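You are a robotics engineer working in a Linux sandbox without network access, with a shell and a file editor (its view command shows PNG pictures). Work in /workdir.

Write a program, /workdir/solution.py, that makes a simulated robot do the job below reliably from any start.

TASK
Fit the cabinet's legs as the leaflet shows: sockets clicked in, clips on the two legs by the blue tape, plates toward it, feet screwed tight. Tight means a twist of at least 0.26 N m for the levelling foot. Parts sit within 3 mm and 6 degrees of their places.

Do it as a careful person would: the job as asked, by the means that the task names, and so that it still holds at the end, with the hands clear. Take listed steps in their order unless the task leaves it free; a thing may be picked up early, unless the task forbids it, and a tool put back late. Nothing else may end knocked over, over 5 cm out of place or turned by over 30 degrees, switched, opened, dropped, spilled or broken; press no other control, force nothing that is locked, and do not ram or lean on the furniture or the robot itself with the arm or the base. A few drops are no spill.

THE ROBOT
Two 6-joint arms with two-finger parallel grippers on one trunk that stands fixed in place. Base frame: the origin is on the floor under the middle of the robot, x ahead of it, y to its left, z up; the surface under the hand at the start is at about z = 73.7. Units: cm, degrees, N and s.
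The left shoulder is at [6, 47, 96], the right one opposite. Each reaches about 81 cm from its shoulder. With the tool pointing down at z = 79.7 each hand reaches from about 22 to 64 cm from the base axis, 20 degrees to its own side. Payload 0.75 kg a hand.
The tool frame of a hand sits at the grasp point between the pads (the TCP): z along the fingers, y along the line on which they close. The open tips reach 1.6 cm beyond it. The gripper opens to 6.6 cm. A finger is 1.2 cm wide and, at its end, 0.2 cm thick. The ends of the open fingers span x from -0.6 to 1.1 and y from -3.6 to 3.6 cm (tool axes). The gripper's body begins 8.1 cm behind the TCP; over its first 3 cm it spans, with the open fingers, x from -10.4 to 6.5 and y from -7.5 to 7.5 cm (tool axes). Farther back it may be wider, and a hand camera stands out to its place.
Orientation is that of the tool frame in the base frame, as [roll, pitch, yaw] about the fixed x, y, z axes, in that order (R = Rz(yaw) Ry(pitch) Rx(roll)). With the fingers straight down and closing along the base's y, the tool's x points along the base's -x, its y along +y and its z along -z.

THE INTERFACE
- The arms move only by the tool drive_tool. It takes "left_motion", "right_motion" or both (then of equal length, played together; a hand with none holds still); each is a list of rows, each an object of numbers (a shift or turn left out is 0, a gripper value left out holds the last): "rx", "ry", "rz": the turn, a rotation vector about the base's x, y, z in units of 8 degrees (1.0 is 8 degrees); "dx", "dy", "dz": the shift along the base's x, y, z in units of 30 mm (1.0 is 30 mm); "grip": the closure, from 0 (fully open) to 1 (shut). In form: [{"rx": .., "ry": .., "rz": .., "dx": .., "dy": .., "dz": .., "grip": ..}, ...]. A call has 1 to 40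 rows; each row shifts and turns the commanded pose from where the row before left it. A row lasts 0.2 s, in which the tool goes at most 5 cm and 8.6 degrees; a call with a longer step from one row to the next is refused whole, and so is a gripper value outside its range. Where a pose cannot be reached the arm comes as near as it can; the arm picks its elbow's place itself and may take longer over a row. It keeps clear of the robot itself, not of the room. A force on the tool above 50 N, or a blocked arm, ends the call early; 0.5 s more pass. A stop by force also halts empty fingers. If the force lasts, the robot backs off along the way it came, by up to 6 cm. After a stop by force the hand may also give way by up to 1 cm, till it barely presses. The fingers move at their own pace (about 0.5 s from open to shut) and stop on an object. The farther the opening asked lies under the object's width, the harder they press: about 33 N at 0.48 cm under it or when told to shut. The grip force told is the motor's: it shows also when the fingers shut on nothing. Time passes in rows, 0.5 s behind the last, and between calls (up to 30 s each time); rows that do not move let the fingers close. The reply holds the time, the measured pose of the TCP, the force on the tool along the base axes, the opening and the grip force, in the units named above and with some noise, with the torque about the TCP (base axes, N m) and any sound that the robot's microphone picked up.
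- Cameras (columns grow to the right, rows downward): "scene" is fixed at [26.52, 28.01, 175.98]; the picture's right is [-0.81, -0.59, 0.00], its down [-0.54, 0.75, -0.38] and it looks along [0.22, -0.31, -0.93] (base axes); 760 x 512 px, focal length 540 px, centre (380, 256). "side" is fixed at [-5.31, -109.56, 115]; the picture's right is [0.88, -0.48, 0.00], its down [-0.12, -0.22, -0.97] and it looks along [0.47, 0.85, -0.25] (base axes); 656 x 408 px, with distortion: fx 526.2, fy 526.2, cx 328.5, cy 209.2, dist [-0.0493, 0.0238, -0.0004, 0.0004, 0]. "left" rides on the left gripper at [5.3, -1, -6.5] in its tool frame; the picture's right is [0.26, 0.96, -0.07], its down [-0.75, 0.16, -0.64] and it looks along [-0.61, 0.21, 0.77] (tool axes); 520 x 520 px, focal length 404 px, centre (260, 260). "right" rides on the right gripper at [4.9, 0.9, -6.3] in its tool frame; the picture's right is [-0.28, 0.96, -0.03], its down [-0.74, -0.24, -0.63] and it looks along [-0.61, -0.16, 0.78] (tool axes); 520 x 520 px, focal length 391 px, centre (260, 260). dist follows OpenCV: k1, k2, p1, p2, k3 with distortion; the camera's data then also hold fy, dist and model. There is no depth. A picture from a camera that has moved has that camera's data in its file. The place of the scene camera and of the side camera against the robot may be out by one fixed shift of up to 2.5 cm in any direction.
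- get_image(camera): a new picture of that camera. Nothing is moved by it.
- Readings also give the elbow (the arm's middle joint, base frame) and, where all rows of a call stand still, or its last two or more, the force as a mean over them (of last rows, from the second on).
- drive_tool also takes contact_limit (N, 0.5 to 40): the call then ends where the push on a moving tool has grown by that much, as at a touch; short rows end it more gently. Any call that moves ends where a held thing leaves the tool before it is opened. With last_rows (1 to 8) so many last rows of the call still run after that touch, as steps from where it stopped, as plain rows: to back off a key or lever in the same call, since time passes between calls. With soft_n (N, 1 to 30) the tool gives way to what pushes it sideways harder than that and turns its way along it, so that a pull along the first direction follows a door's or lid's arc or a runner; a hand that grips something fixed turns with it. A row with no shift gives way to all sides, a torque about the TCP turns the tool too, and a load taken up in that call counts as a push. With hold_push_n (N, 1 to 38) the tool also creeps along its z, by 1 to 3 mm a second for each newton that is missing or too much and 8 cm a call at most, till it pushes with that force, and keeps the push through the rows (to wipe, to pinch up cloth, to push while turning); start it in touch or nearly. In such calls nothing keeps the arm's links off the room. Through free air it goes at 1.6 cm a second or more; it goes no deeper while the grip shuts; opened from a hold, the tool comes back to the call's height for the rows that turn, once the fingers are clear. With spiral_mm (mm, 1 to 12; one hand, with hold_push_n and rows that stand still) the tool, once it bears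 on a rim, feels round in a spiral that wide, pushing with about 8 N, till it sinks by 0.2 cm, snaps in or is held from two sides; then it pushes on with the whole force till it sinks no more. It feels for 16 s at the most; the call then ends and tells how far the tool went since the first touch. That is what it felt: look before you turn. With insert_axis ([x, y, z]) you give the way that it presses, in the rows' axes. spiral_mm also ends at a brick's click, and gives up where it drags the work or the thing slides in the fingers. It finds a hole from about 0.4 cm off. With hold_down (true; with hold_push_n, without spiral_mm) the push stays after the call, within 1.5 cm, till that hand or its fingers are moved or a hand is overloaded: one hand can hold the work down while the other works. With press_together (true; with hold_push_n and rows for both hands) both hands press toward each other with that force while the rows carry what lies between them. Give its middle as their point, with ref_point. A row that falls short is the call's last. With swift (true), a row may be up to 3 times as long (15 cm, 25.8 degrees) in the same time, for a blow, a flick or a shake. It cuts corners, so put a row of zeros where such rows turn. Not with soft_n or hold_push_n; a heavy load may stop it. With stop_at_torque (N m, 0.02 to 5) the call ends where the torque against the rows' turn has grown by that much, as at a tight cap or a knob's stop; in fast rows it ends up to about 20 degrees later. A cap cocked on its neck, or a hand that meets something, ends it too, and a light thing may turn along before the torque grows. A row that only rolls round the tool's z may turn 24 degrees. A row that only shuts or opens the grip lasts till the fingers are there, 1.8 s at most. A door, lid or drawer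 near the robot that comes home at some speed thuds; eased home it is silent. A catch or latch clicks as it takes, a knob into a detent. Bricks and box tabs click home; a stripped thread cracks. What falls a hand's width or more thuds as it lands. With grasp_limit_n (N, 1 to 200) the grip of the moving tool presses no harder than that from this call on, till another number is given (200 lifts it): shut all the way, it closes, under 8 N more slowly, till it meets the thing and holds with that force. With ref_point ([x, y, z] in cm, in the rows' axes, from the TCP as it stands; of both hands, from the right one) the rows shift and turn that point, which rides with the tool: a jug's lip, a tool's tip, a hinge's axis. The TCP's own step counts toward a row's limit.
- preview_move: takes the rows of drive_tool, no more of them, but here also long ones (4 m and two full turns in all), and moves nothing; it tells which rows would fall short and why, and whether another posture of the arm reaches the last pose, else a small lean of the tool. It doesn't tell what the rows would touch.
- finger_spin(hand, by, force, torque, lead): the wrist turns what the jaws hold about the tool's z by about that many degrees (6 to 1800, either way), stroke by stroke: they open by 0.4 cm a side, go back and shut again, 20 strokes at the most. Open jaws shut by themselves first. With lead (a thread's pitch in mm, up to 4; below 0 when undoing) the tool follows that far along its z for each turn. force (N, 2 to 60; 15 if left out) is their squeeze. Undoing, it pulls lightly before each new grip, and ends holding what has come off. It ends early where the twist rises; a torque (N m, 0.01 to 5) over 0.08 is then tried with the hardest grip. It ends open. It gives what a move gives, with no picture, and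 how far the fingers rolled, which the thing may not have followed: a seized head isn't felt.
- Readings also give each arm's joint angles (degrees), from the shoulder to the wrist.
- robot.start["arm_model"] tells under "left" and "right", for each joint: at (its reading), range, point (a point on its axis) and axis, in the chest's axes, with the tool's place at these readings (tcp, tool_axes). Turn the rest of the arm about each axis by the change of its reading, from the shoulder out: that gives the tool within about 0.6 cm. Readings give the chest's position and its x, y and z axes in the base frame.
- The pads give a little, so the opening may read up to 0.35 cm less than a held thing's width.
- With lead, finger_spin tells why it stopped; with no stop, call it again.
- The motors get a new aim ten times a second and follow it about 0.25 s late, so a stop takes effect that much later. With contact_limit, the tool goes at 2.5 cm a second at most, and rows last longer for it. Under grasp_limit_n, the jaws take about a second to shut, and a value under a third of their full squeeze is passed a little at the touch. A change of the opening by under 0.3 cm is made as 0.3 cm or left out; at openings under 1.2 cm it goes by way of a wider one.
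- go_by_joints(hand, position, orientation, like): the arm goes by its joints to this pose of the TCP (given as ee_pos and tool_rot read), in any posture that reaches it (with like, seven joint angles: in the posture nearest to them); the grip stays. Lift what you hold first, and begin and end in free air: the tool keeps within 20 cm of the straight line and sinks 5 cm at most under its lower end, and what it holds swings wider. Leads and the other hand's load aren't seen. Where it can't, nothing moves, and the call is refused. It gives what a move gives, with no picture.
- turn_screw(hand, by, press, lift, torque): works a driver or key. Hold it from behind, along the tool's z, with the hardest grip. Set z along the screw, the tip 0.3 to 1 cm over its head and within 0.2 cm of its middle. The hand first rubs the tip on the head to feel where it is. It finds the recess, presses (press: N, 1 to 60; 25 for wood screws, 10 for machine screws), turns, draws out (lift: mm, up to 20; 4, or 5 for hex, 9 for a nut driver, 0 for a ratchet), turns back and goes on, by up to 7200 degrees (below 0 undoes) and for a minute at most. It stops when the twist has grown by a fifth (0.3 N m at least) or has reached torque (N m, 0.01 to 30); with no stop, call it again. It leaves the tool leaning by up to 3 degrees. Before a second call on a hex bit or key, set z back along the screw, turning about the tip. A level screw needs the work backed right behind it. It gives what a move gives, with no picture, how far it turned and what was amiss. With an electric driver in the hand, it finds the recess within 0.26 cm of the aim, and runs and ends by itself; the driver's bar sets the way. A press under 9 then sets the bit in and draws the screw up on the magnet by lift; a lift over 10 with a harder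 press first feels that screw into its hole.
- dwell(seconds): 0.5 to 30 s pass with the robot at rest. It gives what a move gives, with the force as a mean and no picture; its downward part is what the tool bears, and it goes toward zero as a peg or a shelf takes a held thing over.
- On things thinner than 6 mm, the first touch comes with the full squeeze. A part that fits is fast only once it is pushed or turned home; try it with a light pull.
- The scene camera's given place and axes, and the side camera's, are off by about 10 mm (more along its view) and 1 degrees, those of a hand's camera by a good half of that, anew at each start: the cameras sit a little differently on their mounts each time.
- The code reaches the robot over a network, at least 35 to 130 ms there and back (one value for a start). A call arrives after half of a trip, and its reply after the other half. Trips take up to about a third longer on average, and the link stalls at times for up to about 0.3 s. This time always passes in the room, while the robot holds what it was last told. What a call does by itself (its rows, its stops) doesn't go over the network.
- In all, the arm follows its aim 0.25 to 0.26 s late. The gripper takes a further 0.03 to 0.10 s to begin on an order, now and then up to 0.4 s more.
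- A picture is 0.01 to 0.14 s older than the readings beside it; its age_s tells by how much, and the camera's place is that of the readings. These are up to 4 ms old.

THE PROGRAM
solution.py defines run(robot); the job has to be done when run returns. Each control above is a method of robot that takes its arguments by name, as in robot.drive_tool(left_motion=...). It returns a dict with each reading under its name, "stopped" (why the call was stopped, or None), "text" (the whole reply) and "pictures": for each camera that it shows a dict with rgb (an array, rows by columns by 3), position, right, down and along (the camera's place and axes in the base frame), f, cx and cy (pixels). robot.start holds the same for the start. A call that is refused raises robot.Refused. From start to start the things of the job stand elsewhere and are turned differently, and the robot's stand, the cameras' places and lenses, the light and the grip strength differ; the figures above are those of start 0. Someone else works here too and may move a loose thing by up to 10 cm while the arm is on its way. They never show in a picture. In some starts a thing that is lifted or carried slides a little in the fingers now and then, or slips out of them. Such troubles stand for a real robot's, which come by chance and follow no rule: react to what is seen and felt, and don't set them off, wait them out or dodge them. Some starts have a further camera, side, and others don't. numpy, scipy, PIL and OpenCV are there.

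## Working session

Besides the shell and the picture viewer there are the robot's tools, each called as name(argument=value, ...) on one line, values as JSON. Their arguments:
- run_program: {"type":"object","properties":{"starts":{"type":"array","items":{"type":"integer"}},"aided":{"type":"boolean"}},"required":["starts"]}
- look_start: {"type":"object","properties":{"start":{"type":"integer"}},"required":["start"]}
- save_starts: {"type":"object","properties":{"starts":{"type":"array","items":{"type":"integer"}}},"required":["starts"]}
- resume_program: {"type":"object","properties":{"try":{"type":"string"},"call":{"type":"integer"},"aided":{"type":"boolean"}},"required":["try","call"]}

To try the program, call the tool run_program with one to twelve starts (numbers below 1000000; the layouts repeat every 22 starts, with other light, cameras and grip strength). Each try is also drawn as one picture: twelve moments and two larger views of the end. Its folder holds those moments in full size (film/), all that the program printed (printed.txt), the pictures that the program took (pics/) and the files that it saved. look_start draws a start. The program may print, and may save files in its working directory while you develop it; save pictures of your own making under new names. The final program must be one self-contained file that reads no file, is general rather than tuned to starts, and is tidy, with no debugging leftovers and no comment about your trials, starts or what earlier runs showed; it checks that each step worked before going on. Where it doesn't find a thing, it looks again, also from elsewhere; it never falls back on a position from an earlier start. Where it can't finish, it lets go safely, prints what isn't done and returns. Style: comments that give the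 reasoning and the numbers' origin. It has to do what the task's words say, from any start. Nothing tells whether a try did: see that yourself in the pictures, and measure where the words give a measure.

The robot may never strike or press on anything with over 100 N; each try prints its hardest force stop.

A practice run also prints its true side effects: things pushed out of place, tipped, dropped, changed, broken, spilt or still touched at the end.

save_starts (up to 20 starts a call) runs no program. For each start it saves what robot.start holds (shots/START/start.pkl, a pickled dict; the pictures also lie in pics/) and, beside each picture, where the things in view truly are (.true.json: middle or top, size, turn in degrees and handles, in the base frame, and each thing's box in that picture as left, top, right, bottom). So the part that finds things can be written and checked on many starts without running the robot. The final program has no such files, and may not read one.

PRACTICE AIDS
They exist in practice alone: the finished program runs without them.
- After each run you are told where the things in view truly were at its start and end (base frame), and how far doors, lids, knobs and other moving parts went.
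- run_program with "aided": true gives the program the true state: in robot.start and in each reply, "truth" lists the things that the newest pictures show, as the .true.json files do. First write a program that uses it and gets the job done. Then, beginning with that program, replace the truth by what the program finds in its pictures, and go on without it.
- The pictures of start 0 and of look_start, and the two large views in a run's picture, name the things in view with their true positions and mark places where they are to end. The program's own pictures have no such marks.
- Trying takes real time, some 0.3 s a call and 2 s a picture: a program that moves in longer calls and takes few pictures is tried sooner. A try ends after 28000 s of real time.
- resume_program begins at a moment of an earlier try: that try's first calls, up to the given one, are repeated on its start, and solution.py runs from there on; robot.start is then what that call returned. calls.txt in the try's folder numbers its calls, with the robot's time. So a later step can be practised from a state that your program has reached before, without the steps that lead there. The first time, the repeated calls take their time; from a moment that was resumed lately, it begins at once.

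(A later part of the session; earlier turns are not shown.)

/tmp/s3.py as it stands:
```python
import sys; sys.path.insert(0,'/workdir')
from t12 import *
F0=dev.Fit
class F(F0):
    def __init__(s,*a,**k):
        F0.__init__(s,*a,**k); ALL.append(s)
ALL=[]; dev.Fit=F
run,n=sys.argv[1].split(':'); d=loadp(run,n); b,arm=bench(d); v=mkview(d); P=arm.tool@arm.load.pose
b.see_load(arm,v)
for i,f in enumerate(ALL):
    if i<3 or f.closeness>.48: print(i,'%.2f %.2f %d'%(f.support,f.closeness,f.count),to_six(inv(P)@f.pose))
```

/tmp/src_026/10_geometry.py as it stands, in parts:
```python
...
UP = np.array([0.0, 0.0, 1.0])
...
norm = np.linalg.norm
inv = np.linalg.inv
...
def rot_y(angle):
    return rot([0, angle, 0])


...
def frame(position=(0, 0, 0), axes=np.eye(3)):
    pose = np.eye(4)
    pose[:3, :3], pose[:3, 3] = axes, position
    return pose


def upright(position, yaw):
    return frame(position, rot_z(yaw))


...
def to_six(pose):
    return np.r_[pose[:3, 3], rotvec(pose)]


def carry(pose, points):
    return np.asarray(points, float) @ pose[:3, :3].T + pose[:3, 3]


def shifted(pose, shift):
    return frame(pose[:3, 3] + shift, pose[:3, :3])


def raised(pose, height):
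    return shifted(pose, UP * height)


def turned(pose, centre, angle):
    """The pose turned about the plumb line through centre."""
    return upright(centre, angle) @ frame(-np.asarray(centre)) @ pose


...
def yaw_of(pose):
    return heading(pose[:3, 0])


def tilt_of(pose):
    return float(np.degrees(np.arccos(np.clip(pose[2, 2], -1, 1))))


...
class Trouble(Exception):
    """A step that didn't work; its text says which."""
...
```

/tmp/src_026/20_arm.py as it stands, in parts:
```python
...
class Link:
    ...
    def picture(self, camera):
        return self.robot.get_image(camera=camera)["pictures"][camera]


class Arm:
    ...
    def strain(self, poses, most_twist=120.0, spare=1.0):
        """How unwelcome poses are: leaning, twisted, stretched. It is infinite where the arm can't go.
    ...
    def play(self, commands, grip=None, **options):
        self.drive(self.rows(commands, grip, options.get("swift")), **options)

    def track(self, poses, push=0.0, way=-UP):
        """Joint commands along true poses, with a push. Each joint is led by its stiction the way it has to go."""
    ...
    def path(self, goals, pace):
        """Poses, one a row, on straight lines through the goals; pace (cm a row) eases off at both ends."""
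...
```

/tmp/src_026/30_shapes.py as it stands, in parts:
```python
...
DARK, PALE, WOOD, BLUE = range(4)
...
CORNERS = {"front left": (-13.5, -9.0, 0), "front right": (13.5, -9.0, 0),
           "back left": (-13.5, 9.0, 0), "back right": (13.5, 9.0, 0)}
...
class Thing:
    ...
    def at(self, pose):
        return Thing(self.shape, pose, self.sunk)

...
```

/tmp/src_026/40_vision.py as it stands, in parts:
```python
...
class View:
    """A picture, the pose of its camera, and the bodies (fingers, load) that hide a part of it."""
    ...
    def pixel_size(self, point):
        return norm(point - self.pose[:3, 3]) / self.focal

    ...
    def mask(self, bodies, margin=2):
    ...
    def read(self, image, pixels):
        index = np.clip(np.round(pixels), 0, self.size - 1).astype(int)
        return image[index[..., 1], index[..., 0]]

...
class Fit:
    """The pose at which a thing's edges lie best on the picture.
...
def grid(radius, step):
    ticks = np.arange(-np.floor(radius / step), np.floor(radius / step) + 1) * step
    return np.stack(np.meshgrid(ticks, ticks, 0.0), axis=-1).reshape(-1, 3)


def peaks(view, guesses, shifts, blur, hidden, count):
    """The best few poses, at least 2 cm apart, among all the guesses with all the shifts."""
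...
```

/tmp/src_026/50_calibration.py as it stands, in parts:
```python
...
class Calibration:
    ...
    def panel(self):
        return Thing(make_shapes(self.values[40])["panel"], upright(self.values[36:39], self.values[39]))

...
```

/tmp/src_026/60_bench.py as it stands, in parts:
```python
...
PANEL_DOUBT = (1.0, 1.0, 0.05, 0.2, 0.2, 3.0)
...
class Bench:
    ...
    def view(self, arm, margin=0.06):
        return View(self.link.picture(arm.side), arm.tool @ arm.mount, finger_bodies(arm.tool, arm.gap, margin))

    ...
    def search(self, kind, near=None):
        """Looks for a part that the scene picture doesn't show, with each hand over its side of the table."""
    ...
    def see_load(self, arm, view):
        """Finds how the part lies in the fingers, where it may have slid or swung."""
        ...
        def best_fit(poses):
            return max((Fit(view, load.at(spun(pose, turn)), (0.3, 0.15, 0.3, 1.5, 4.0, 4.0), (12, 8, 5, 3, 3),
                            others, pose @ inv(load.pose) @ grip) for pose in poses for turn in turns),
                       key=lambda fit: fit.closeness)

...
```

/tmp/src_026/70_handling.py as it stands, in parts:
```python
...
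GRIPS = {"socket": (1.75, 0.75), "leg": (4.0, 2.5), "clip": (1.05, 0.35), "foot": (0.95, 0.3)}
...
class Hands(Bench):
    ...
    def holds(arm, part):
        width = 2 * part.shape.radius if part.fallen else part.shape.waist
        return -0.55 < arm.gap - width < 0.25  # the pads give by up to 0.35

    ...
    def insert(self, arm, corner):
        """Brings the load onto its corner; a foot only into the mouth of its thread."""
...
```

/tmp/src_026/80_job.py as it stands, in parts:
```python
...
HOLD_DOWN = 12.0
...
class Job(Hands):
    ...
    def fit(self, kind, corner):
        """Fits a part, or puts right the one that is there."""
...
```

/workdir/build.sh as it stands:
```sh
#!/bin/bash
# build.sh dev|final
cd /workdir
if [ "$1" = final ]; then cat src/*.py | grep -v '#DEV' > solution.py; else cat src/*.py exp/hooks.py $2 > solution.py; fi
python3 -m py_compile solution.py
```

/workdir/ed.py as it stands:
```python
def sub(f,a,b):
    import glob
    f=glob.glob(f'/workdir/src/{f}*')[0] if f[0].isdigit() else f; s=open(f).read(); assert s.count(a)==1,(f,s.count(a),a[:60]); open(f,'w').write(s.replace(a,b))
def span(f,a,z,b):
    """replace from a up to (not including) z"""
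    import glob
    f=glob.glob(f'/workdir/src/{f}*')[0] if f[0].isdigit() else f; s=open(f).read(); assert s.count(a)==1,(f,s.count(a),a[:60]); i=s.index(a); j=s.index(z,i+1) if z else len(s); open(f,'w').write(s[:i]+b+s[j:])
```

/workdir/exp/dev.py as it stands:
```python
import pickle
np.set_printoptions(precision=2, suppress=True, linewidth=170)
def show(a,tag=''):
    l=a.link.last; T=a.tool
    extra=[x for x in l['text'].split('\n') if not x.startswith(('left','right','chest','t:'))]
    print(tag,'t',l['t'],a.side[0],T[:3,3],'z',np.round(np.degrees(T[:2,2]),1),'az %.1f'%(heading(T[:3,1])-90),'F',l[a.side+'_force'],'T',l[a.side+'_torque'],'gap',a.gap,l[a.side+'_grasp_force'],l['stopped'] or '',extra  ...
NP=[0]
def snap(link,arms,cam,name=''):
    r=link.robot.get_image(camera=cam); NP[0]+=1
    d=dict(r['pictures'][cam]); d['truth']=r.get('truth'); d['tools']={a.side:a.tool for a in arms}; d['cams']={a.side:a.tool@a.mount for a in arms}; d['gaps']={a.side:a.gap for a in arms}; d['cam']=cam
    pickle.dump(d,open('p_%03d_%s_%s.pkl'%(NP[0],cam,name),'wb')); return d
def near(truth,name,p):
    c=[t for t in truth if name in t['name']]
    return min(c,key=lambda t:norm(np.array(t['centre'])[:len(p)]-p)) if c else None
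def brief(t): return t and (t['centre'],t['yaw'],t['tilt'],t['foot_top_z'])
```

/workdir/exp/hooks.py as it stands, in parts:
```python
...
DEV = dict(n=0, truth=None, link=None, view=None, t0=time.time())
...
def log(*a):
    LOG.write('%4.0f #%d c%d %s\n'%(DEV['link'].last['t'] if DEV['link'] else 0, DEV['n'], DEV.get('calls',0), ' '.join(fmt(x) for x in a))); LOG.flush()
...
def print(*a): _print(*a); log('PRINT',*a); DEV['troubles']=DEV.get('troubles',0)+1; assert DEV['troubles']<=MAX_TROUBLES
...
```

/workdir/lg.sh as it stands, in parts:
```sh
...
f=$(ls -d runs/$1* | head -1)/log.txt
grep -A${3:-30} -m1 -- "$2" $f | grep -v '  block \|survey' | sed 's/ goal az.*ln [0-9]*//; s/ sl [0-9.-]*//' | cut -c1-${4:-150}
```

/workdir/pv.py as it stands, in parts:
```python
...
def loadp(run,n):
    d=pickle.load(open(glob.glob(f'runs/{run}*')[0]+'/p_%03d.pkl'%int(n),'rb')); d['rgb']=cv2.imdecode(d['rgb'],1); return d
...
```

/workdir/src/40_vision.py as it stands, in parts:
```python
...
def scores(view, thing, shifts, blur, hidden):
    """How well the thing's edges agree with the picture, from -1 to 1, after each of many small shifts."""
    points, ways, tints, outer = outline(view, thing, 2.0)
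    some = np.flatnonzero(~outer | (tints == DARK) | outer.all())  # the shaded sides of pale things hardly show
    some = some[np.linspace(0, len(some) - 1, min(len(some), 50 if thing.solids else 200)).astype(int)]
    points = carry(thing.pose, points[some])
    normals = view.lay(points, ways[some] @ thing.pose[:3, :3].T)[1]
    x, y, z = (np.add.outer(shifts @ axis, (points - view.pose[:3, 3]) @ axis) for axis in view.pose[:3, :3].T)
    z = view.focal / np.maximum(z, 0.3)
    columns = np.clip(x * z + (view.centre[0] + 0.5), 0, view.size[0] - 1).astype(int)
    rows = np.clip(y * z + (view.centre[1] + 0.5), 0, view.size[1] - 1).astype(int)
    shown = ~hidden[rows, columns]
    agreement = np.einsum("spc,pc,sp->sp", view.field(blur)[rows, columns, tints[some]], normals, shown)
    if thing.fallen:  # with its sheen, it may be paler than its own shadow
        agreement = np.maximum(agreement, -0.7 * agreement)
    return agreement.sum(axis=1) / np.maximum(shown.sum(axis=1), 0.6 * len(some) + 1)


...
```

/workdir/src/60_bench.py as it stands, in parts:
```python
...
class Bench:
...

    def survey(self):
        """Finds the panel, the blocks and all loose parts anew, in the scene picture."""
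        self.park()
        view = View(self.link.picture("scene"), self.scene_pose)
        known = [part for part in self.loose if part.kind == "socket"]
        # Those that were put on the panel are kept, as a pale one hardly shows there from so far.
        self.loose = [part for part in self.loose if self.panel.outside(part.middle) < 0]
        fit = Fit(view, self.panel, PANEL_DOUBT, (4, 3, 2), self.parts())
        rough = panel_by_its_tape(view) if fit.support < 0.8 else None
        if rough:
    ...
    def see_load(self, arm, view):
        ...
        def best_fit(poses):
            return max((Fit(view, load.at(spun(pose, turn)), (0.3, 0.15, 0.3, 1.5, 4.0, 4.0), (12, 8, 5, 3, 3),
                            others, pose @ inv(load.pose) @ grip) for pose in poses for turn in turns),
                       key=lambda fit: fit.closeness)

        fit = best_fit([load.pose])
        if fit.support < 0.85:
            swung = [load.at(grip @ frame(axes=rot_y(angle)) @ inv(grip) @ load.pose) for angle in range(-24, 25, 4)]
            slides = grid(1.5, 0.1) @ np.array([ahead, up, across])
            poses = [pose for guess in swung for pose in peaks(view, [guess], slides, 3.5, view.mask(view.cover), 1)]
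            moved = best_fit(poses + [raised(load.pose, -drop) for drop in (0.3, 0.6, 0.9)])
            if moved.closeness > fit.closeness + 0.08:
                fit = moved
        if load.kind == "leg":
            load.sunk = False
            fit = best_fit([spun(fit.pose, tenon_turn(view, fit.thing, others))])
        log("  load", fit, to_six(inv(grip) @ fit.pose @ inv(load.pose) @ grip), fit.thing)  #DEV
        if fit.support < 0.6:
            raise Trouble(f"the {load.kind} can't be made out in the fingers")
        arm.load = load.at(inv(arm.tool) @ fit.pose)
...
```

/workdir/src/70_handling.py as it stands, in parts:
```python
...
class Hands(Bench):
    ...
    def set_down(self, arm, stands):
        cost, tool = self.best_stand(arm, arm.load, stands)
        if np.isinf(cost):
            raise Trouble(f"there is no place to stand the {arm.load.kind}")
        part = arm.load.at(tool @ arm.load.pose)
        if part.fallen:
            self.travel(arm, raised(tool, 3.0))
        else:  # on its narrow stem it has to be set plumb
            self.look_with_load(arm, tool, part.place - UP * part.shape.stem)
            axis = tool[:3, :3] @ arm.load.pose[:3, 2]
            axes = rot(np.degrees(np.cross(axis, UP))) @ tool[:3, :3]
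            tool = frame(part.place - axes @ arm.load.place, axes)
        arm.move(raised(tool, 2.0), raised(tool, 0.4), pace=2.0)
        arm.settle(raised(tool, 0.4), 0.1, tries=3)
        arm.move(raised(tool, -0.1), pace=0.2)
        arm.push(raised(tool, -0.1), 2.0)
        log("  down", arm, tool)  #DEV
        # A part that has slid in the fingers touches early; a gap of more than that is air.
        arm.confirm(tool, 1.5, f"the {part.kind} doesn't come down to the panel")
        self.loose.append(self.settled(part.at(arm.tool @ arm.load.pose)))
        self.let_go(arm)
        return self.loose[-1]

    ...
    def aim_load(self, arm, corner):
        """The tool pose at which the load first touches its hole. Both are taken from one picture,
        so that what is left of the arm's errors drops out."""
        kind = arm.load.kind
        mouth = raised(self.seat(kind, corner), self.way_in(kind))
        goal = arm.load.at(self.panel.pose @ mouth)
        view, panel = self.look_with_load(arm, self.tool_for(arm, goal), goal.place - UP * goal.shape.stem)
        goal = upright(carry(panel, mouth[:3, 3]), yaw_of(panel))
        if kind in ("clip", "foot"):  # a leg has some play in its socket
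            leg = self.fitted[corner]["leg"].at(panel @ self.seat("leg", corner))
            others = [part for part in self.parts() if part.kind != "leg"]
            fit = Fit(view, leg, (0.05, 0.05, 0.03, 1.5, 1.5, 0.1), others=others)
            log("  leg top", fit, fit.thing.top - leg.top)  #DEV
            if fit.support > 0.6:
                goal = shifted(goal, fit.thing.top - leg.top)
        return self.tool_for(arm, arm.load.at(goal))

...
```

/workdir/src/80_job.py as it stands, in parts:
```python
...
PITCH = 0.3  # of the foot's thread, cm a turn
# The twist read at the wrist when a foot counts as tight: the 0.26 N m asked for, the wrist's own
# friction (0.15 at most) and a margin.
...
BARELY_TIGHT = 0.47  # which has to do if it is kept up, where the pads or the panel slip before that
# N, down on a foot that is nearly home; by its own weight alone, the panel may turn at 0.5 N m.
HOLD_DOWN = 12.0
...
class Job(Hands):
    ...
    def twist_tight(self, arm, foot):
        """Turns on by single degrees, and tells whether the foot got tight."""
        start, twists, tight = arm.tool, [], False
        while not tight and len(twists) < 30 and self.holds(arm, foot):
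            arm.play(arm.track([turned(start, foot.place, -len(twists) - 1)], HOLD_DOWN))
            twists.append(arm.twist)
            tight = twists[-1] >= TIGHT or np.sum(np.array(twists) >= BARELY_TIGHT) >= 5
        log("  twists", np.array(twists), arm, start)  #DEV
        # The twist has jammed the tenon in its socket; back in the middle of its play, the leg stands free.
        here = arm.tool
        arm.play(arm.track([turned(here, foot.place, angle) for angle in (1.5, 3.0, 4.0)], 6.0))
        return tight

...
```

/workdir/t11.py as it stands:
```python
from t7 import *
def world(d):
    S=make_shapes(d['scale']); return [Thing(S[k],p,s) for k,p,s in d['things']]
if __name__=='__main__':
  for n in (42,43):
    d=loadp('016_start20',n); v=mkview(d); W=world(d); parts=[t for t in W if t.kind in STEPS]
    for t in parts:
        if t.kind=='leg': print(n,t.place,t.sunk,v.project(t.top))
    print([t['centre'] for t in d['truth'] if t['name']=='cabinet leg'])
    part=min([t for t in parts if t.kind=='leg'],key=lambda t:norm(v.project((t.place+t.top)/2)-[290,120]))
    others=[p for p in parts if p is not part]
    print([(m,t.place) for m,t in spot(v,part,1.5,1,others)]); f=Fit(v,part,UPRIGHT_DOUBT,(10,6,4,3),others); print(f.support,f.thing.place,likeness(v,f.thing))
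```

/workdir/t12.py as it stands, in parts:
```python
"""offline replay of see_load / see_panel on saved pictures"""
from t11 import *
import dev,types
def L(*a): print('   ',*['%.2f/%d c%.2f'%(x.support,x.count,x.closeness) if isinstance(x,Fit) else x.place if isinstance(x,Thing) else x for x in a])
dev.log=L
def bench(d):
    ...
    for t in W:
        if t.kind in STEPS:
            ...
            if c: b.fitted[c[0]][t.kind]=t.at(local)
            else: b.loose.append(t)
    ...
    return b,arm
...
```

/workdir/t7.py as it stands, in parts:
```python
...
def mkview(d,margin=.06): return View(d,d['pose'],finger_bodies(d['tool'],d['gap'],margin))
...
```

```bash
cd /workdir && cat > t18.py <<'E'
"""see_load after made-up slides: t18.py kinds starts..."""
from t12 import *
import re,collections
dev.log=lambda *a:0
rng=np.random.default_rng(1); R=collections.defaultdict(list)
for s in sys.argv[2:]:
    run='026_start'+s
    L=[(int(re.search(r'#(\d+)',l)[1]),re.search(r'\] (\w+)\[',l)[1]) for l in open(f'/workdir/runs/{run}/log.txt') if '  load sup' in l]
    for n,kind in [x for x in L if x[1] in sys.argv[1]][::3]:
        if (s,n) in (('229',78),('229',80)): continue
        d=loadp(run,n); b,arm=bench(d); b.see_load(arm,mkview(d)); good=arm.load
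        a=rng.uniform(0,6.28); r=rng.uniform(.3,.8); c=carry(good.pose,UP*GRIPS[kind][0]); sw=rng.uniform(-6,6)
        arm.load=good.at(frame(c+[r*np.cos(a),0,r*np.sin(a)],rot_y(sw))@frame(-c)@good.pose)
        try: b.see_load(arm,mkview(d)); e=norm(carry(arm.load.pose,-UP*good.shape.stem)-carry(good.pose,-UP*good.shape.stem)); t=tilt_of(inv(good.pose)@arm.load.pose)
        except Trouble: e=t=99
        R[kind].append(e)
        if e>.15: print(s,n,kind,'slide %.1f %.1f sw %.0f'%(r*np.cos(a),r*np.sin(a),sw),'-> %.2f %.0f'%(e,t),flush=True)
print({k:(len(v),int((np.array(v)>.15).sum())) for k,v in R.items()})
E
(python3 t18.py foot,clip,leg,socket 220 221 222 223 224 225 > /tmp/o1.txt & python3 t18.py foot,clip,leg,socket 226 227 228 229 230 231 > /tmp/o2.txt & wait); cat /tmp/o1.txt /tmp/o2.txt
```

```text
221 75 foot slide 0.6 0.2 sw 4 -> 99.00 99
222 69 foot slide 0.5 -0.6 sw -0 -> 1.12 23
{'socket': (12, 0), 'leg': (12, 0), 'clip': (6, 0), 'foot': (12, 2)}
226 77 foot slide 0.1 0.4 sw 3 -> 99.00 99
227 67 foot slide 0.5 0.1 sw -0 -> 1.20 23
229 67 foot slide 0.3 -0.7 sw 2 -> 0.39 2
230 67 foot slide 0.4 -0.5 sw 4 -> 1.14 23
{'socket': (12, 0), 'leg': (12, 0), 'clip': (6, 0), 'foot': (13, 4)}
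```

```bash
cd /workdir && python3 - <<'E'
from ed import *
sub('40','''    if thing.fallen:  # with its sheen, it may be paler than its own shadow
        agreement''','''    # With its sheen, a fallen thing may be paler than its own shadow; and in the hand's shadow, a pale one is dark.
    if thing.fallen or thing.shape.tint == PALE and view.pixel_size(thing.place) < 0.03:
        agreement''')
E
sed -i 's/\[::3\]/[::int(os.environ.get("STEP",3))]/' t18.py
(STEP=1 python3 t18.py foot,clip 220 221 222 223 224 225 > /tmp/o1.txt & STEP=1 python3 t18.py foot,clip 226 227 228 229 230 231 > /tmp/o2.txt & wait); cat /tmp/o1.txt /tmp/o2.txt; python3 /tmp/s3.py 026_start229:78
```

```text
221 59 clip slide -0.1 0.4 sw 6 -> 99.00 99
222 72 foot slide 0.1 0.6 sw 4 -> 1.04 21
223 64 clip slide 0.2 0.4 sw -2 -> 0.15 3
{'clip': (18, 2), 'foot': (36, 1)}
226 66 clip slide 0.2 -0.4 sw 1 -> 0.26 2
227 59 clip slide -0.1 0.4 sw 6 -> 99.00 99
227 62 clip slide -0.4 -0.0 sw 1 -> 99.00 99
227 67 foot slide 0.5 0.1 sw -0 -> 1.20 23
{'clip': (18, 3), 'foot': (35, 1)}
      load 0.69/156 c0.55 [  0.19   0.01  -0.25  -0.96 -25.9    1.07] [42.18 -3.25 80.01]
0 0.16 0.14 147 [  0.03  -0.01   0.07  -1.99  -0.02 -10.78]
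1 0.23 0.20 150 [ 0.03  0.03  0.05  1.48  0.29 -0.6 ]
2 0.33 0.25 150 [ 0.04 -0.17 -0.09  0.84 -1.18  6.38]
4 0.69 0.55 156 [  0.07  -0.62  -0.15 -25.81  -2.27   1.07]
5 0.69 0.52 154 [  0.08  -0.6   -0.14 -25.19  -2.22   1.42]
7 0.71 0.53 156 [  0.07  -0.59  -0.14 -24.91  -2.2    0.95]
10 0.69 0.49 153 [  0.07  -0.5   -0.09 -21.99  -1.68   0.54]
13 0.67 0.49 154 [  0.05  -0.43  -0.05 -19.54  -1.11   0.05]
```

```bash
cd /workdir && python3 - <<'E'
from ed import *
sub('40','''    # With its sheen, a fallen thing may be paler than its own shadow; and in the hand's shadow, a pale one is dark.
    if thing.fallen or thing.shape.tint == PALE and view.pixel_size(thing.place) < 0.03:
        agreement''','''    if thing.fallen:  # with its sheen, it may be paler than its own shadow
        agreement''')
sub('60','''            slides = grid(1.5, 0.1) @ np.array([ahead, up, across])
            poses = [pose for guess in swung for pose in peaks(view, [guess], slides, 3.5, view.mask(view.cover), 1)]
            moved = best_fit(poses + [raised(load.pose, -drop) for drop in (0.3, 0.6, 0.9)])
''','''            pads, hidden = np.array([ahead, up, across]), view.mask(view.cover)
            poses = [pose for guess in swung for pose in peaks(view, [guess], grid(1.5, 0.1) @ pads, 3.5, hidden, 1)]
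            # That search is misled where the hand's shadow makes a pale part dark; fits that begin near it aren't.
            moved = best_fit(poses + [shifted(load.pose, slide) for slide in grid(0.8, 0.35) @ pads])
            moved = max(moved, best_fit([moved.pose]), key=lambda fit: fit.closeness)
''')
E
time (STEP=1 python3 t18.py foot,clip 220 221 222 223 224 225 > /tmp/o1.txt & STEP=1 python3 t18.py foot,clip 226 227 228 229 230 231 > /tmp/o2.txt & wait); cat /tmp/o1.txt /tmp/o2.txt; python3 /tmp/s3.py 026_start229:78 | head -1
```

```text
{'clip': (18, 0), 'foot': (36, 0)}
{'clip': (18, 0), 'foot': (35, 0)}
      load 0.91/146 c0.80 [ 0.13 -0.02  0.29  0.43 -0.01  0.1 ] [41.87 -3.64 80.45]
real	1m34.005s
user	2m56.687s
sys	0m0.838s
```

```bash
cd /workdir && python3 - <<'E'
from ed import *
sub('70','''            tool = frame(part.place - axes @ arm.load.place, axes)
''','''            tool = frame(part.place - axes @ arm.load.place, axes)
            if np.isinf(arm.strain(tool, 140, spare=0)):
                raise Trouble(f"the {part.kind} can't be set down there as it is held")
''')
E
for s in 223 224 225 228 230; do grep "twists" runs/026_start$s/log.txt | sed 's/.*twists//; s/ 0\./ ./g; s/ goal az.*//' | cut -c1-230 | sed "s/^/$s/"; done | awk '{print}' | grep -v "\.[6-9][0-9]\] [lr]"
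```

```text
223 [0.13 .10 .13 .15 .13 .08 .15 .07 .14 .10 .09 .13 .14 .13 .05 .13 .12 .12 .11 .13 .14 .16 .10 .11 .13 .10 .14 .08 .14 .10] r[49.22 -5.52 87.80] az 70 ln 15 sl 2.7 Fz 7 Tz .08 gap 4.22 off[-0.18 -0.04 -0.05]
223 [0.13 .19 .28 .32 .43 .45 .47 .47 .44 .58] r[32.84 -1.27 87.67] az -153 ln 0 sl 4.8 Fz 9 Tz .58 gap 4.28 off[-0.01 .02 -0.02]
223 [0.16 .22 .23 .22 .30 .40 .46 .47 .48 .52 .50 .52] l[55.04 19.00 87.27] az 116 ln 1 sl 1.9 Fz 11 Tz .52 gap 4.27 off[0.07 -0.13 -0.01]
224 [0.19 .37 .34 .31 .38 .39 .40 .39 .42 .44 .42 .44 .47 .45 .46 .53 .45 .49 .56] r[30.52 -11.49 87.90] az -166 ln 0 sl 14.4 Fz 5 Tz .56 gap 4.76 off[-0.04 .04 -0.04]
224 [0.23 .24 .37 .45 .44 .43 .47 .46 .49 .53 .53 .49] l[51.05 15.20 87.62] az 110 ln 0 sl 3.0 Fz 7 Tz .49 gap 4.80 off[-0.00 -0.04 -0.08]
224 [0.23 .27 .34 .39 .41 .41 .47 .38 .45 .47 .44 .41 .41 .52 .58] l[32.42 16.46 87.91] az 93 ln 0 sl 17.3 Fz 4 Tz .58 gap 4.80 off[-0.00 -0.02 -0.04]
225 [0.21 .09 .17 .10 .16 .19 .17 .13 .20 .15 .14 .17 .18 .20 .20 .16 .16 .18 .18 .17 .14 .15 .15 .15 .17 .17 .14 .16 .14 .15] r[47.78 -6.00 86.72] az 76 ln 10 sl 2.5 Fz 2 Tz .10 gap 4.46 off[-0.18 -0.08 .01]
225 [0.18 .17 .20 .26 .37 .37 .32 .39 .43 .41 .47 .47 .47 .49 .49] r[47.63 -6.02 86.40] az 91 ln 10 sl 2.0 Fz 7 Tz .52 gap 4.48 off[-0.04 -0.03 -0.23]
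225 [0.12 .14 .25 .33 .46 .51 .57] r[31.39 .33 86.74] az -148 ln 0 sl 4.4 Fz 5 Tz .57 gap 4.48 off[-0.04 -0.03 -0.02]
225 [0.22 .17 .16 .22 .25 .33 .39 .57] l[40.37 25.22 86.68] az 117 ln 0 sl 17.3 Fz 7 Tz .57 gap 4.53 off[-0.02 .02 -0.03]
228 [0.16 .20 .25 .33 .33 .47 .56] r[55.03 -11.78 87.88] az 90 ln 20 sl 1.5 Fz 7 Tz .56 gap 4.51 off[-0.07 -0.04 -0.04]
228 [0.11 .15 .19 .28 .35 .38 .36 .39 .41 .38 .43 .44 .46 .48 .50 .44 .50 .49 .46 .46 .48] l[55.70 15.02 88.01] az 4 ln 10 sl 1.8 Fz 5 Tz .45 gap 4.54 off[-0.08 .10 -0.05]
230 [0.16 .26 .24 .27 .23 .25 .28 .29 .29 .32 .34 .32 .30 .35 .36 .36 .35 .36 .37 .36 .39 .56] l[51.30 15.29 87.72] az 100 ln 0 sl 2.5 Fz 6 Tz .56 gap 4.86 off[0.03 .03 -0.01]
```

```bash
cd /workdir && cat > stats.py <<'E'
import sys,re,glob,collections
C=collections.defaultdict(collections.Counter)
for f in sorted(glob.glob(f'/workdir/runs/{sys.argv[1]}_*/log.txt')):
    s=f.split('/')[-2][9:]; L=open(f).read().split('\n'); steps=[]
    for l in L:
        m=re.search(r'== (.*) \d+$',l)
        if m: steps.append((m[1],[]))
        elif steps: steps[-1][1].append(l)
    o=[]
    for name,ls in steps:
        k=name.split()[-1]; t=' '.join(ls)
        if k not in('socket','leg','clip','foot'): continue
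        nt,ns=t.count('  touch'),t.count('  seat')
        r=re.findall(r'circle ([\d.]+)',t)
        if r: C[k][r[-1]]+=1
        if nt>1 or ns>1: o.append(f'{name}:touch{nt},seat{ns}')
        if k=='socket':
            p=re.findall(r'press (\d+)',t); C['press'][p[-1] if p else '-']+=1
    ex=set(re.sub(r'[\d.]+','',l.split('!!')[1])[:70] for l in L if '!!' in l and 'stops so far' not in l)
    print(s,o,ex or '')
for k,c in C.items(): print(k,sorted(c.items()))
E
python3 stats.py 026
```

```text
220 ['front right clip:touch1,seat2', 'front left clip:touch0,seat2', 'front right clip:touch0,seat2'] 
221 [] 
222 [] 
223 ['front left clip:touch0,seat2'] 
224 [] 
225 [] 
226 [] 
227 ['front left clip:touch0,seat2'] 
228 ['front right socket:touch1,seat2'] 
229 [] 
230 [] 
231 ['front left clip:touch0,seat2'] 
socket [('0.00', 44), ('0.08', 4)]
press [('-', 3), ('18', 8), ('23', 10), ('28', 18), ('33', 4), ('38', 4), ('48', 1)]
leg [('0.00', 29), ('0.08', 19)]
clip [('0.00', 23), ('0.16', 1)]
foot [('0.00', 47), ('0.24', 1)]
```

```bash
cd /workdir && cat > /tmp/tw.py <<'E'
import re,glob,sys,numpy as np
for f in sorted(glob.glob('/workdir/runs/026_*/log.txt')+glob.glob('/workdir/runs/023_*/log.txt')):
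    L=open(f).read().split('\n'); st=[]; o=[]
    for i,l in enumerate(L):
        if '==' in l: st=[]
        if '  stroke' in l and l.endswith('False'): st.append(float(re.search(r'Tz (\S+)',l)[1]))
        if '  twists' in l:
            t=np.array(re.search(r'\[([^]]*)\]',l)[1].split(),float)
            if t[-1]<.4: continue
            p=next(x for x in L[i:] if '  panel sup' in x); d=re.search(r'\[([^]]*)\] panel',p)[1].split()
            o.append('%s %.2f>%.2f n%2d pl%2d y%5.1f'%(re.search(r'\] ([lr])\[',l)[1],np.median(st),t[-1],len(t),(t>.28).sum(),float(d[5])))
    print(f.split('/')[-2][9:],' | '.join(o))
E
python3 /tmp/tw.py; head -c 600 runs/026_start228/printed.txt
```

```text
116 r 0.14>0.63 n 6 pl 3 y -0.2 | r 0.14>0.59 n 7 pl 3 y -0.1 | l 0.11>0.75 n 3 pl 2 y  0.6 | l 0.10>0.68 n 8 pl 4 y  0.1
122 r 0.11>0.79 n 8 pl 4 y -2.0 | r 0.11>0.62 n 8 pl 4 y -0.8 | l 0.11>0.56 n 9 pl 4 y  0.6 | l 0.18>0.57 n 9 pl 3 y -1.1
125 r 0.14>0.62 n10 pl 3 y -0.7 | r 0.15>0.70 n10 pl 4 y -0.2 | l 0.11>0.55 n 9 pl 3 y  0.0 | l 0.10>0.59 n 9 pl 4 y  0.2
126 r 0.11>0.60 n 6 pl 3 y  0.3 | r 0.10>0.63 n 5 pl 3 y -0.0 | l 0.12>0.69 n 4 pl 3 y  0.1 | l 0.08>0.70 n 7 pl 3 y  0.1
127 r 0.11>0.68 n 5 pl 3 y -0.1 | r 0.10>0.69 n18 pl14 y  0.0 | l 0.14>0.61 n 8 pl 4 y -0.1 | l 0.12>0.66 n 8 pl 4 y  0.0
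128 r 0.13>0.66 n 7 pl 4 y  2.0 | r 0.13>0.67 n16 pl13 y -0.1 | l 0.15>0.91 n 3 pl 2 y -1.6 | l 0.11>0.59 n20 pl14 y  0.0
129 r 0.09>0.61 n 6 pl 3 y  0.5 | r 0.08>0.59 n 6 pl 3 y -0.0 | l 0.08>0.60 n 7 pl 3 y -0.2 | l 0.07>0.56 n 7 pl 3 y  0.1
130 r 0.10>0.55 n16 pl13 y -0.8 | r 0.09>0.66 n 8 pl 6 y -2.1 | l 0.12>0.68 n11 pl 6 y  0.4 | l 0.08>0.55 n 6 pl 4 y -6.5
131 r 0.11>0.61 n 7 pl 3 y -0.2 | r 0.10>0.72 n 7 pl 4 y  0.0 | l 0.12>0.57 n 7 pl 3 y  0.0 | l 0.11>0.60 n11 pl 8 y  0.0
220 r 0.14>0.58 n 9 pl 4 y -0.6 | r 0.11>0.60 n 7 pl 3 y -0.1 | l 0.13>0.56 n13 pl 9 y  0.6 | l 0.08>0.60 n10 pl 4 y  0.1
221 r 0.14>0.72 n10 pl 4 y -0.8 | r 0.12>0.63 n 9 pl 3 y  0.1 | l 0.12>0.70 n 9 pl 5 y -0.1 | l 0.08>0.64 n 8 pl 4 y -1.3
222 r 0.14>0.68 n 5 pl 4 y -0.4 | r 0.14>0.67 n 5 pl 3 y -1.6 | l 0.10>0.72 n12 pl 9 y -0.4 | l 0.12>0.56 n 7 pl 3 y  0.1
223 r 0.15>0.62 n21 pl20 y -0.7 | r 0.11>0.58 n10 pl 7 y -0.1 | l 0.15>0.52 n12 pl 8 y  0.3 | l 0.15>0.61 n12 pl 7 y  0.1
224 r 0.18>0.61 n14 pl14 y -0.1 | r 0.12>0.56 n19 pl18 y  0.1 | l 0.16>0.49 n12 pl10 y  0.3 | l 0.13>0.58 n15 pl13 y  0.4
225 r 0.15>0.49 n15 pl11 y -0.1 | r 0.14>0.57 n 7 pl 4 y  0.2 | l 0.17>0.62 n 7 pl 3 y  0.1 | l 0.16>0.57 n 8 pl 3 y  0.0
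226 r 0.15>0.69 n 3 pl 2 y -0.2 | r 0.11>0.81 n10 pl 3 y -0.0 | l 0.13>0.63 n 8 pl 7 y  0.2 | l 0.09>0.59 n 7 pl 4 y  0.1
227 r 0.12>0.59 n 5 pl 2 y -2.0 | r 0.11>0.57 n13 pl 8 y  0.1 | l 0.12>0.63 n14 pl11 y -0.4 | l 0.09>0.69 n 7 pl 4 y -0.9
228 r 0.15>0.56 n 7 pl 4 y -0.1 | r 0.11>0.68 n 8 pl 4 y  0.1 | l 0.19>0.48 n21 pl17 y  0.5 | l 0.16>0.68 n 9 pl 4 y -0.0
229 r 0.14>0.61 n 9 pl 8 y -0.2 | r 0.13>0.78 n11 pl 9 y  0.0 | l 0.13>0.73 n 3 pl 2 y  0.3 | l 0.13>0.55 n 7 pl 6 y  0.2
230 r 0.12>0.67 n18 pl15 y  0.5 | r 0.09>0.69 n 4 pl 3 y -0.3 | l 0.14>0.56 n22 pl15 y -0.0 | l 0.14>0.63 n11 pl10 y -0.1
231 r 0.16>0.64 n 7 pl 3 y -0.1 | r 0.13>0.69 n15 pl12 y -0.0 | l 0.12>0.64 n 7 pl 3 y  0.3 | l 0.12>0.55 n 7 pl 3 y -0.0
All legs are fitted.
```

```bash
cd /workdir && cat > /tmp/cl.py <<'E'
import re,glob,sys,numpy as np
for f in sorted(sum([glob.glob(f'/workdir/runs/{r}_*/log.txt') for r in sys.argv[1:]],[])):
    o={'left':[],'right':[]}; side=None; sh=[]
    for l in open(f):
        m=re.search(r'== front (\w+) clip',l)
        if m: side=m[1]; o[side].append('|')
        elif '==' in l: side=None
        if side and '  seat' in l: o[side].append('%5.1f'%float(re.search(r'\[([^]]*)\]',l)[1].split()[5]))
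        if '  shove ' in l: sh.append(l.split('shove')[1].strip()[:13])
    print(f.split('/')[-2][9:],'L %-24s'%''.join(o['left']),'R %-24s'%''.join(o['right']),sh)
E
python3 /tmp/cl.py 023 026
```

```text
116 L |  0.4|  2.5             R |  0.2| -3.1             ['90 10.00 left']
122 L |  0.1|  5.5  2.1        R | -0.1| -3.6  4.5 -1.4   ['90 13.50 left']
125 L | -0.1|  3.8 -0.8        R |  0.3| -2.2             ['90 8.50 left ', '180 5.00 righ']
126 L |  0.1|  1.8             R |  0.3| -2.5             ['90 11.00 left']
127 L | -0.2|  3.2             R |  0.1| -1.5             ['90 10.50 righ']
128 L |  0.5|  2.3             R |  0.5| -3.1             ['90 14.00 left']
129 L |  0.3|  0.5             R |  0.5| -0.8             ['90 4.00 left ']
130 L | -0.6|  4.6  1.6        R |  2.4|  0.1             ['90 13.50 left']
131 L | -0.0|  1.0             R | -0.1| -2.4             ['90 8.00 right']
220 L |  2.8| 10.1  1.5        R |  7.1 -0.0| -3.9  1.3   ['90 14.50 left']
221 L | -0.2|  3.0             R |  1.8| -0.8             ['90 13.00 left']
222 L | -0.2|  1.8             R |  0.9| -0.7             ['90 12.50 righ']
223 L | -0.0|  5.1 -1.1        R |  0.3| -1.9             ['90 9.50 left ', '180 5.50 righ']
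224 L | -0.0|  3.0             R |  0.4| -2.0             ['90 13.50 left']
225 L |  0.3|  1.1             R |  0.5| -2.2             ['90 8.50 left ']
226 L |  1.4|  0.7             R | -0.1| -1.2             ['90 8.00 left ']
227 L |  1.3|  3.9  1.5        R |  0.4|  0.1             ['90 16.50 left']
228 L | -0.3|  2.9             R |  0.0| -2.7             ['90 13.50 left']
229 L |  0.1|  2.3             R | -0.0| -2.3             ['90 8.50 left ']
230 L |  0.2|  1.2             R |  1.8| -1.2             ['90 9.00 left ']
231 L |  0.7|  4.1 -0.2        R |  0.1| -1.2             ['90 10.50 left', '180 5.50 righ']
```

```bash
cd /workdir && python3 - <<'E'
from ed import *
span('80','''# The twist read at the wrist when a foot counts''','''# N, down on a foot''','''# Twists as read at the wrist (N m). BARELY_TIGHT is the 0.26 asked for, the wrist's own friction (up to 0.19)
# and a little more. A foot takes up to 0.56 over its last 20 degrees; TIGHT shows that it has come to its stop.
BARELY_TIGHT, TIGHT = 0.48, 0.62
''')
span('80','''        start, twists, tight = arm.tool, [], False
''','''        log("  twists"''','''        start, twists, tight = arm.tool, [], False
        while not tight and len(twists) < 36 and self.holds(arm, foot):
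            arm.play(arm.track([turned(start, foot.place, -len(twists) - 1)], HOLD_DOWN))
            twists.append(arm.twist)
            if twists[-1] >= BARELY_TIGHT:  # that has to do if the pads slip, or the panel turns along
                firm = np.sum(np.array(twists) >= BARELY_TIGHT)
                tight = twists[-1] >= TIGHT or firm > 20 or firm % 4 == 0 and self.panel_has_turned()
''')
sub('60','''    def survey(self):
''','''    def panel_has_turned(self):
        fit = Fit(View(self.link.picture("scene"), self.scene_pose), self.panel, PANEL_DOUBT, (12, 8, 5, 3, 2))
        log("  turned?", fit, to_six(inv(self.panel.pose) @ fit.pose))  #DEV
        return fit.support < 0.3 or abs(yaw_of(inv(self.panel.pose) @ fit.pose)) > 2

    def survey(self):
''')
sub('70','''        goal = upright(carry(panel, mouth[:3, 3]), yaw_of(panel))
''','''        # While the panel is pushed back, the clips' plates creep toward its middle by 2 or 3 degrees.
        lead = 1.3 * np.sign(CORNERS[corner][0]) if kind == "clip" else 0
        goal = upright(carry(panel, mouth[:3, 3]), yaw_of(panel) + lead)
''')
E
ls runs/026_start229/film | head -20; cat > /tmp/pt.py <<'E'
import sys; sys.path.insert(0,'/workdir')
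from t12 import *
import glob,re
from PIL import Image
for s in (220,223,228,229):
    run='026_start%d'%s; L=[l for l in open(f'runs/{run}/log.txt')]
    ns=[int(re.search(r'#(\d+)',l)[1]) for l in L if ' survey ' in l]; d0=loadp(run,ns[0]); v0=mkview(d0)
    for f in sorted(glob.glob(f'runs/{run}/film/*'))[7:11]:
        t=float(re.findall(r'\d+',f.split('/')[-1])[1]); n=max(int(re.search(r'#(\d+)',l)[1]) for l in L if l.split() and l.split()[0].isdigit() and int(l.split()[0])<t)
        b,_=bench(loadp(run,n)); im=np.array(Image.open(f).convert('RGB'))
        v=View(dict(d0,rgb=im),v0.pose); o=[]
        for turn in (0,-3,-6,-10):
            P=b.panel.at(turned(b.panel.pose,carry(b.panel.pose,[13,-9,0]),-turn)); fit=Fit(v,P,PANEL_DOUBT,(12,8,5,3,2)); o.append('%.2f %.1f'%(fit.support,yaw_of(inv(P.pose)@fit.pose)))
        print(s,t,im.shape,o)
E
python3 /tmp/pt.py
```

```text
00_0s.png
01_46s.png
02_93s.png
03_149s.png
04_229s.png
05_361s.png
06_585s.png
07_727s.png
08_904s.png
09_1121s.png
10_1372s.png
11_1544s.pngTraceback (most recent call last):
  File "/tmp/pt.py", line 7, in <module>
    ns=[int(re.search(r'#(\d+)',l)[1]) for l in L if ' survey ' in l]; d0=loadp(run,ns[0]); v0=mkview(d0)
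                                                                                               ~~~~~~^^^^
  File "/workdir/t7.py", line 3, in mkview
    def mkview(d,margin=.06): return View(d,d['pose'],finger_bodies(d['tool'],d['gap'],margin))
                                                      ~~~~~~~~~~~~~^^^^^^^^^^^^^^^^^^^^^^^^^^^
  File "<string>", line 633, in finger_bodies
TypeError: unsupported operand type(s) for /: 'NoneType' and 'int'
```

```bash
cd /workdir && sed -i 's/v0=mkview(d0)/v0=View(d0,d0["pose"])/' /tmp/pt.py && python3 /tmp/pt.py
```

```text
220 706.0 (400, 640, 3) ['0.14 1.2', '0.15 4.7', '0.22 0.8', '0.17 -1.5']
220 879.0 (400, 640, 3) ['0.13 1.4', '0.17 2.6', '0.22 0.5', '0.20 -1.3']
220 1087.0 (400, 640, 3) ['0.13 -1.1', '0.15 -2.7', '0.19 -0.6', '0.21 -3.1']
220 1341.0 (400, 640, 3) ['0.16 0.7', '0.16 -2.0', '0.21 0.2', '0.16 -2.6']
223 729.0 (400, 640, 3) ['0.08 0.8', '0.12 -2.8', '0.09 1.8', '0.10 0.1']
223 900.0 (400, 640, 3) ['0.10 1.0', '0.09 -1.1', '0.08 1.1', '0.10 0.7']
223 1229.0 (400, 640, 3) ['0.08 1.1', '0.07 0.2', '0.11 -1.2', '0.07 -0.1']
223 1519.0 (400, 640, 3) ['0.08 1.2', '0.07 -2.4', '0.06 -0.6', '0.06 -1.0']
228 711.0 (400, 640, 3) ['0.13 -1.1', '0.17 -0.3', '0.20 0.4', '0.15 -0.0']
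228 879.0 (400, 640, 3) ['0.12 -2.7', '0.18 -3.0', '0.19 -0.2', '0.16 -0.1']
228 1143.0 (400, 640, 3) ['0.12 -1.2', '0.13 -0.7', '0.16 -0.2', '0.17 -0.4']
228 1414.0 (400, 640, 3) ['0.11 0.7', '0.15 1.2', '0.16 -0.7', '0.16 1.2']
229 727.0 (400, 640, 3) ['0.11 -1.5', '0.14 1.4', '0.18 -0.1', '0.19 0.6']
229 904.0 (400, 640, 3) ['0.15 -1.5', '0.20 4.3', '0.19 1.4', '0.19 2.9']
229 1121.0 (400, 640, 3) ['0.13 -1.7', '0.19 3.0', '0.19 0.2', '0.14 0.9']
229 1372.0 (400, 640, 3) ['0.11 -1.0', '0.12 1.6', '0.18 2.6', '0.13 -0.0']
```

```bash
cd /workdir && ls runs/026_start229/pics | head -6; cat > /tmp/pt.py <<'E'
import sys; sys.path.insert(0,'/workdir')
from t12 import *
import glob,re
from PIL import Image
for s in range(220,232):
    run='026_start%d'%s; L=[l for l in open(f'runs/{run}/log.txt')]
    ns=[int(re.search(r'#(\d+)',l)[1]) for l in L if ' survey ' in l]; d0=loadp(run,ns[0]); o=[]
    for n,im in ((ns[0],np.array(Image.open(f'runs/{run}/pics/000_scene.png').convert('RGB'))),(ns[-1]+1,loadp(run,ns[-1])['rgb'])):
        b,_=bench(loadp(run,n)); v=View(dict(d0,rgb=im),d0['pose'])
        for turn in (0,-3,-6,-10):
            P=b.panel.at(turned(b.panel.pose,carry(b.panel.pose,[13,-9,0]),-turn)); fit=Fit(v,P,PANEL_DOUBT,(12,8,5,3,2)); o.append('%.2f %5.1f'%(fit.support,yaw_of(inv(P.pose)@fit.pose)))
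    print(s,' | '.join(o))
E
python3 /tmp/pt.py
```

```text
000_left.json
000_left.png
000_right.json
000_right.png
000_scene.json
000_scene.png
220 0.94  -0.0 | 0.94  -3.0 | 0.94  -6.0 | 0.22  -0.1 | 0.69   0.0 | 0.70  -3.0 | 0.70  -6.0 | 0.21   0.8
221 0.91   0.0 | 0.91  -3.0 | 0.91  -6.0 | 0.18  -0.2 | 0.70   0.0 | 0.71  -3.0 | 0.71  -6.0 | 0.15  -0.3
222 1.00   0.0 | 1.00  -3.0 | 1.00  -6.0 | 0.24   0.1 | 0.72   0.0 | 0.72  -3.0 | 0.72  -6.0 | 0.21   1.1
223 1.00  -0.0 | 1.00  -3.0 | 1.00  -6.0 | 0.18  -0.2 | 0.70   0.0 | 0.70  -3.0 | 0.70  -6.0 | 0.17   0.5
224 0.97  -0.0 | 0.97  -3.0 | 0.97  -6.0 | 0.23   0.0 | 0.72   0.0 | 0.72  -3.0 | 0.72  -6.0 | 0.20   0.2
225 0.93   0.0 | 0.93  -3.0 | 0.93  -6.0 | 0.19  -0.1 | 0.69  -0.0 | 0.69  -3.0 | 0.69  -6.0 | 0.17   1.1
226 0.97  -0.0 | 0.97  -3.0 | 0.97  -6.0 | 0.19   0.2 | 0.67   0.0 | 0.67  -3.0 | 0.67  -6.0 | 0.14   0.9
227 0.99   0.0 | 0.99  -3.0 | 0.99  -6.0 | 0.22  -0.3 | 0.75   0.0 | 0.74  -3.0 | 0.75  -6.0 | 0.22   0.2
228 0.96  -0.0 | 0.96  -3.0 | 0.96  -6.0 | 0.20  -0.1 | 0.71  -0.0 | 0.70  -3.0 | 0.71  -6.0 | 0.17   1.2
229 0.86   0.0 | 0.86  -3.0 | 0.86  -6.0 | 0.26   0.0 | 0.71  -0.0 | 0.71  -3.0 | 0.71  -6.0 | 0.22   0.7
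230 0.97   0.0 | 0.97  -3.0 | 0.97  -6.0 | 0.18  -0.3 | 0.72  -0.0 | 0.71  -3.0 | 0.71  -6.0 | 0.16  -0.2
231 0.83   0.0 | 0.83  -3.0 | 0.83  -6.0 | 0.15   0.2 | 0.70   0.0 | 0.70  -3.0 | 0.70  -6.0 | 0.18   0.1
```

```bash
cd /workdir && ./build.sh dev && cp -r src /tmp/src_027; awk 'length>120 && !/#DEV/' src/*.py
```

```text
(no output)
```

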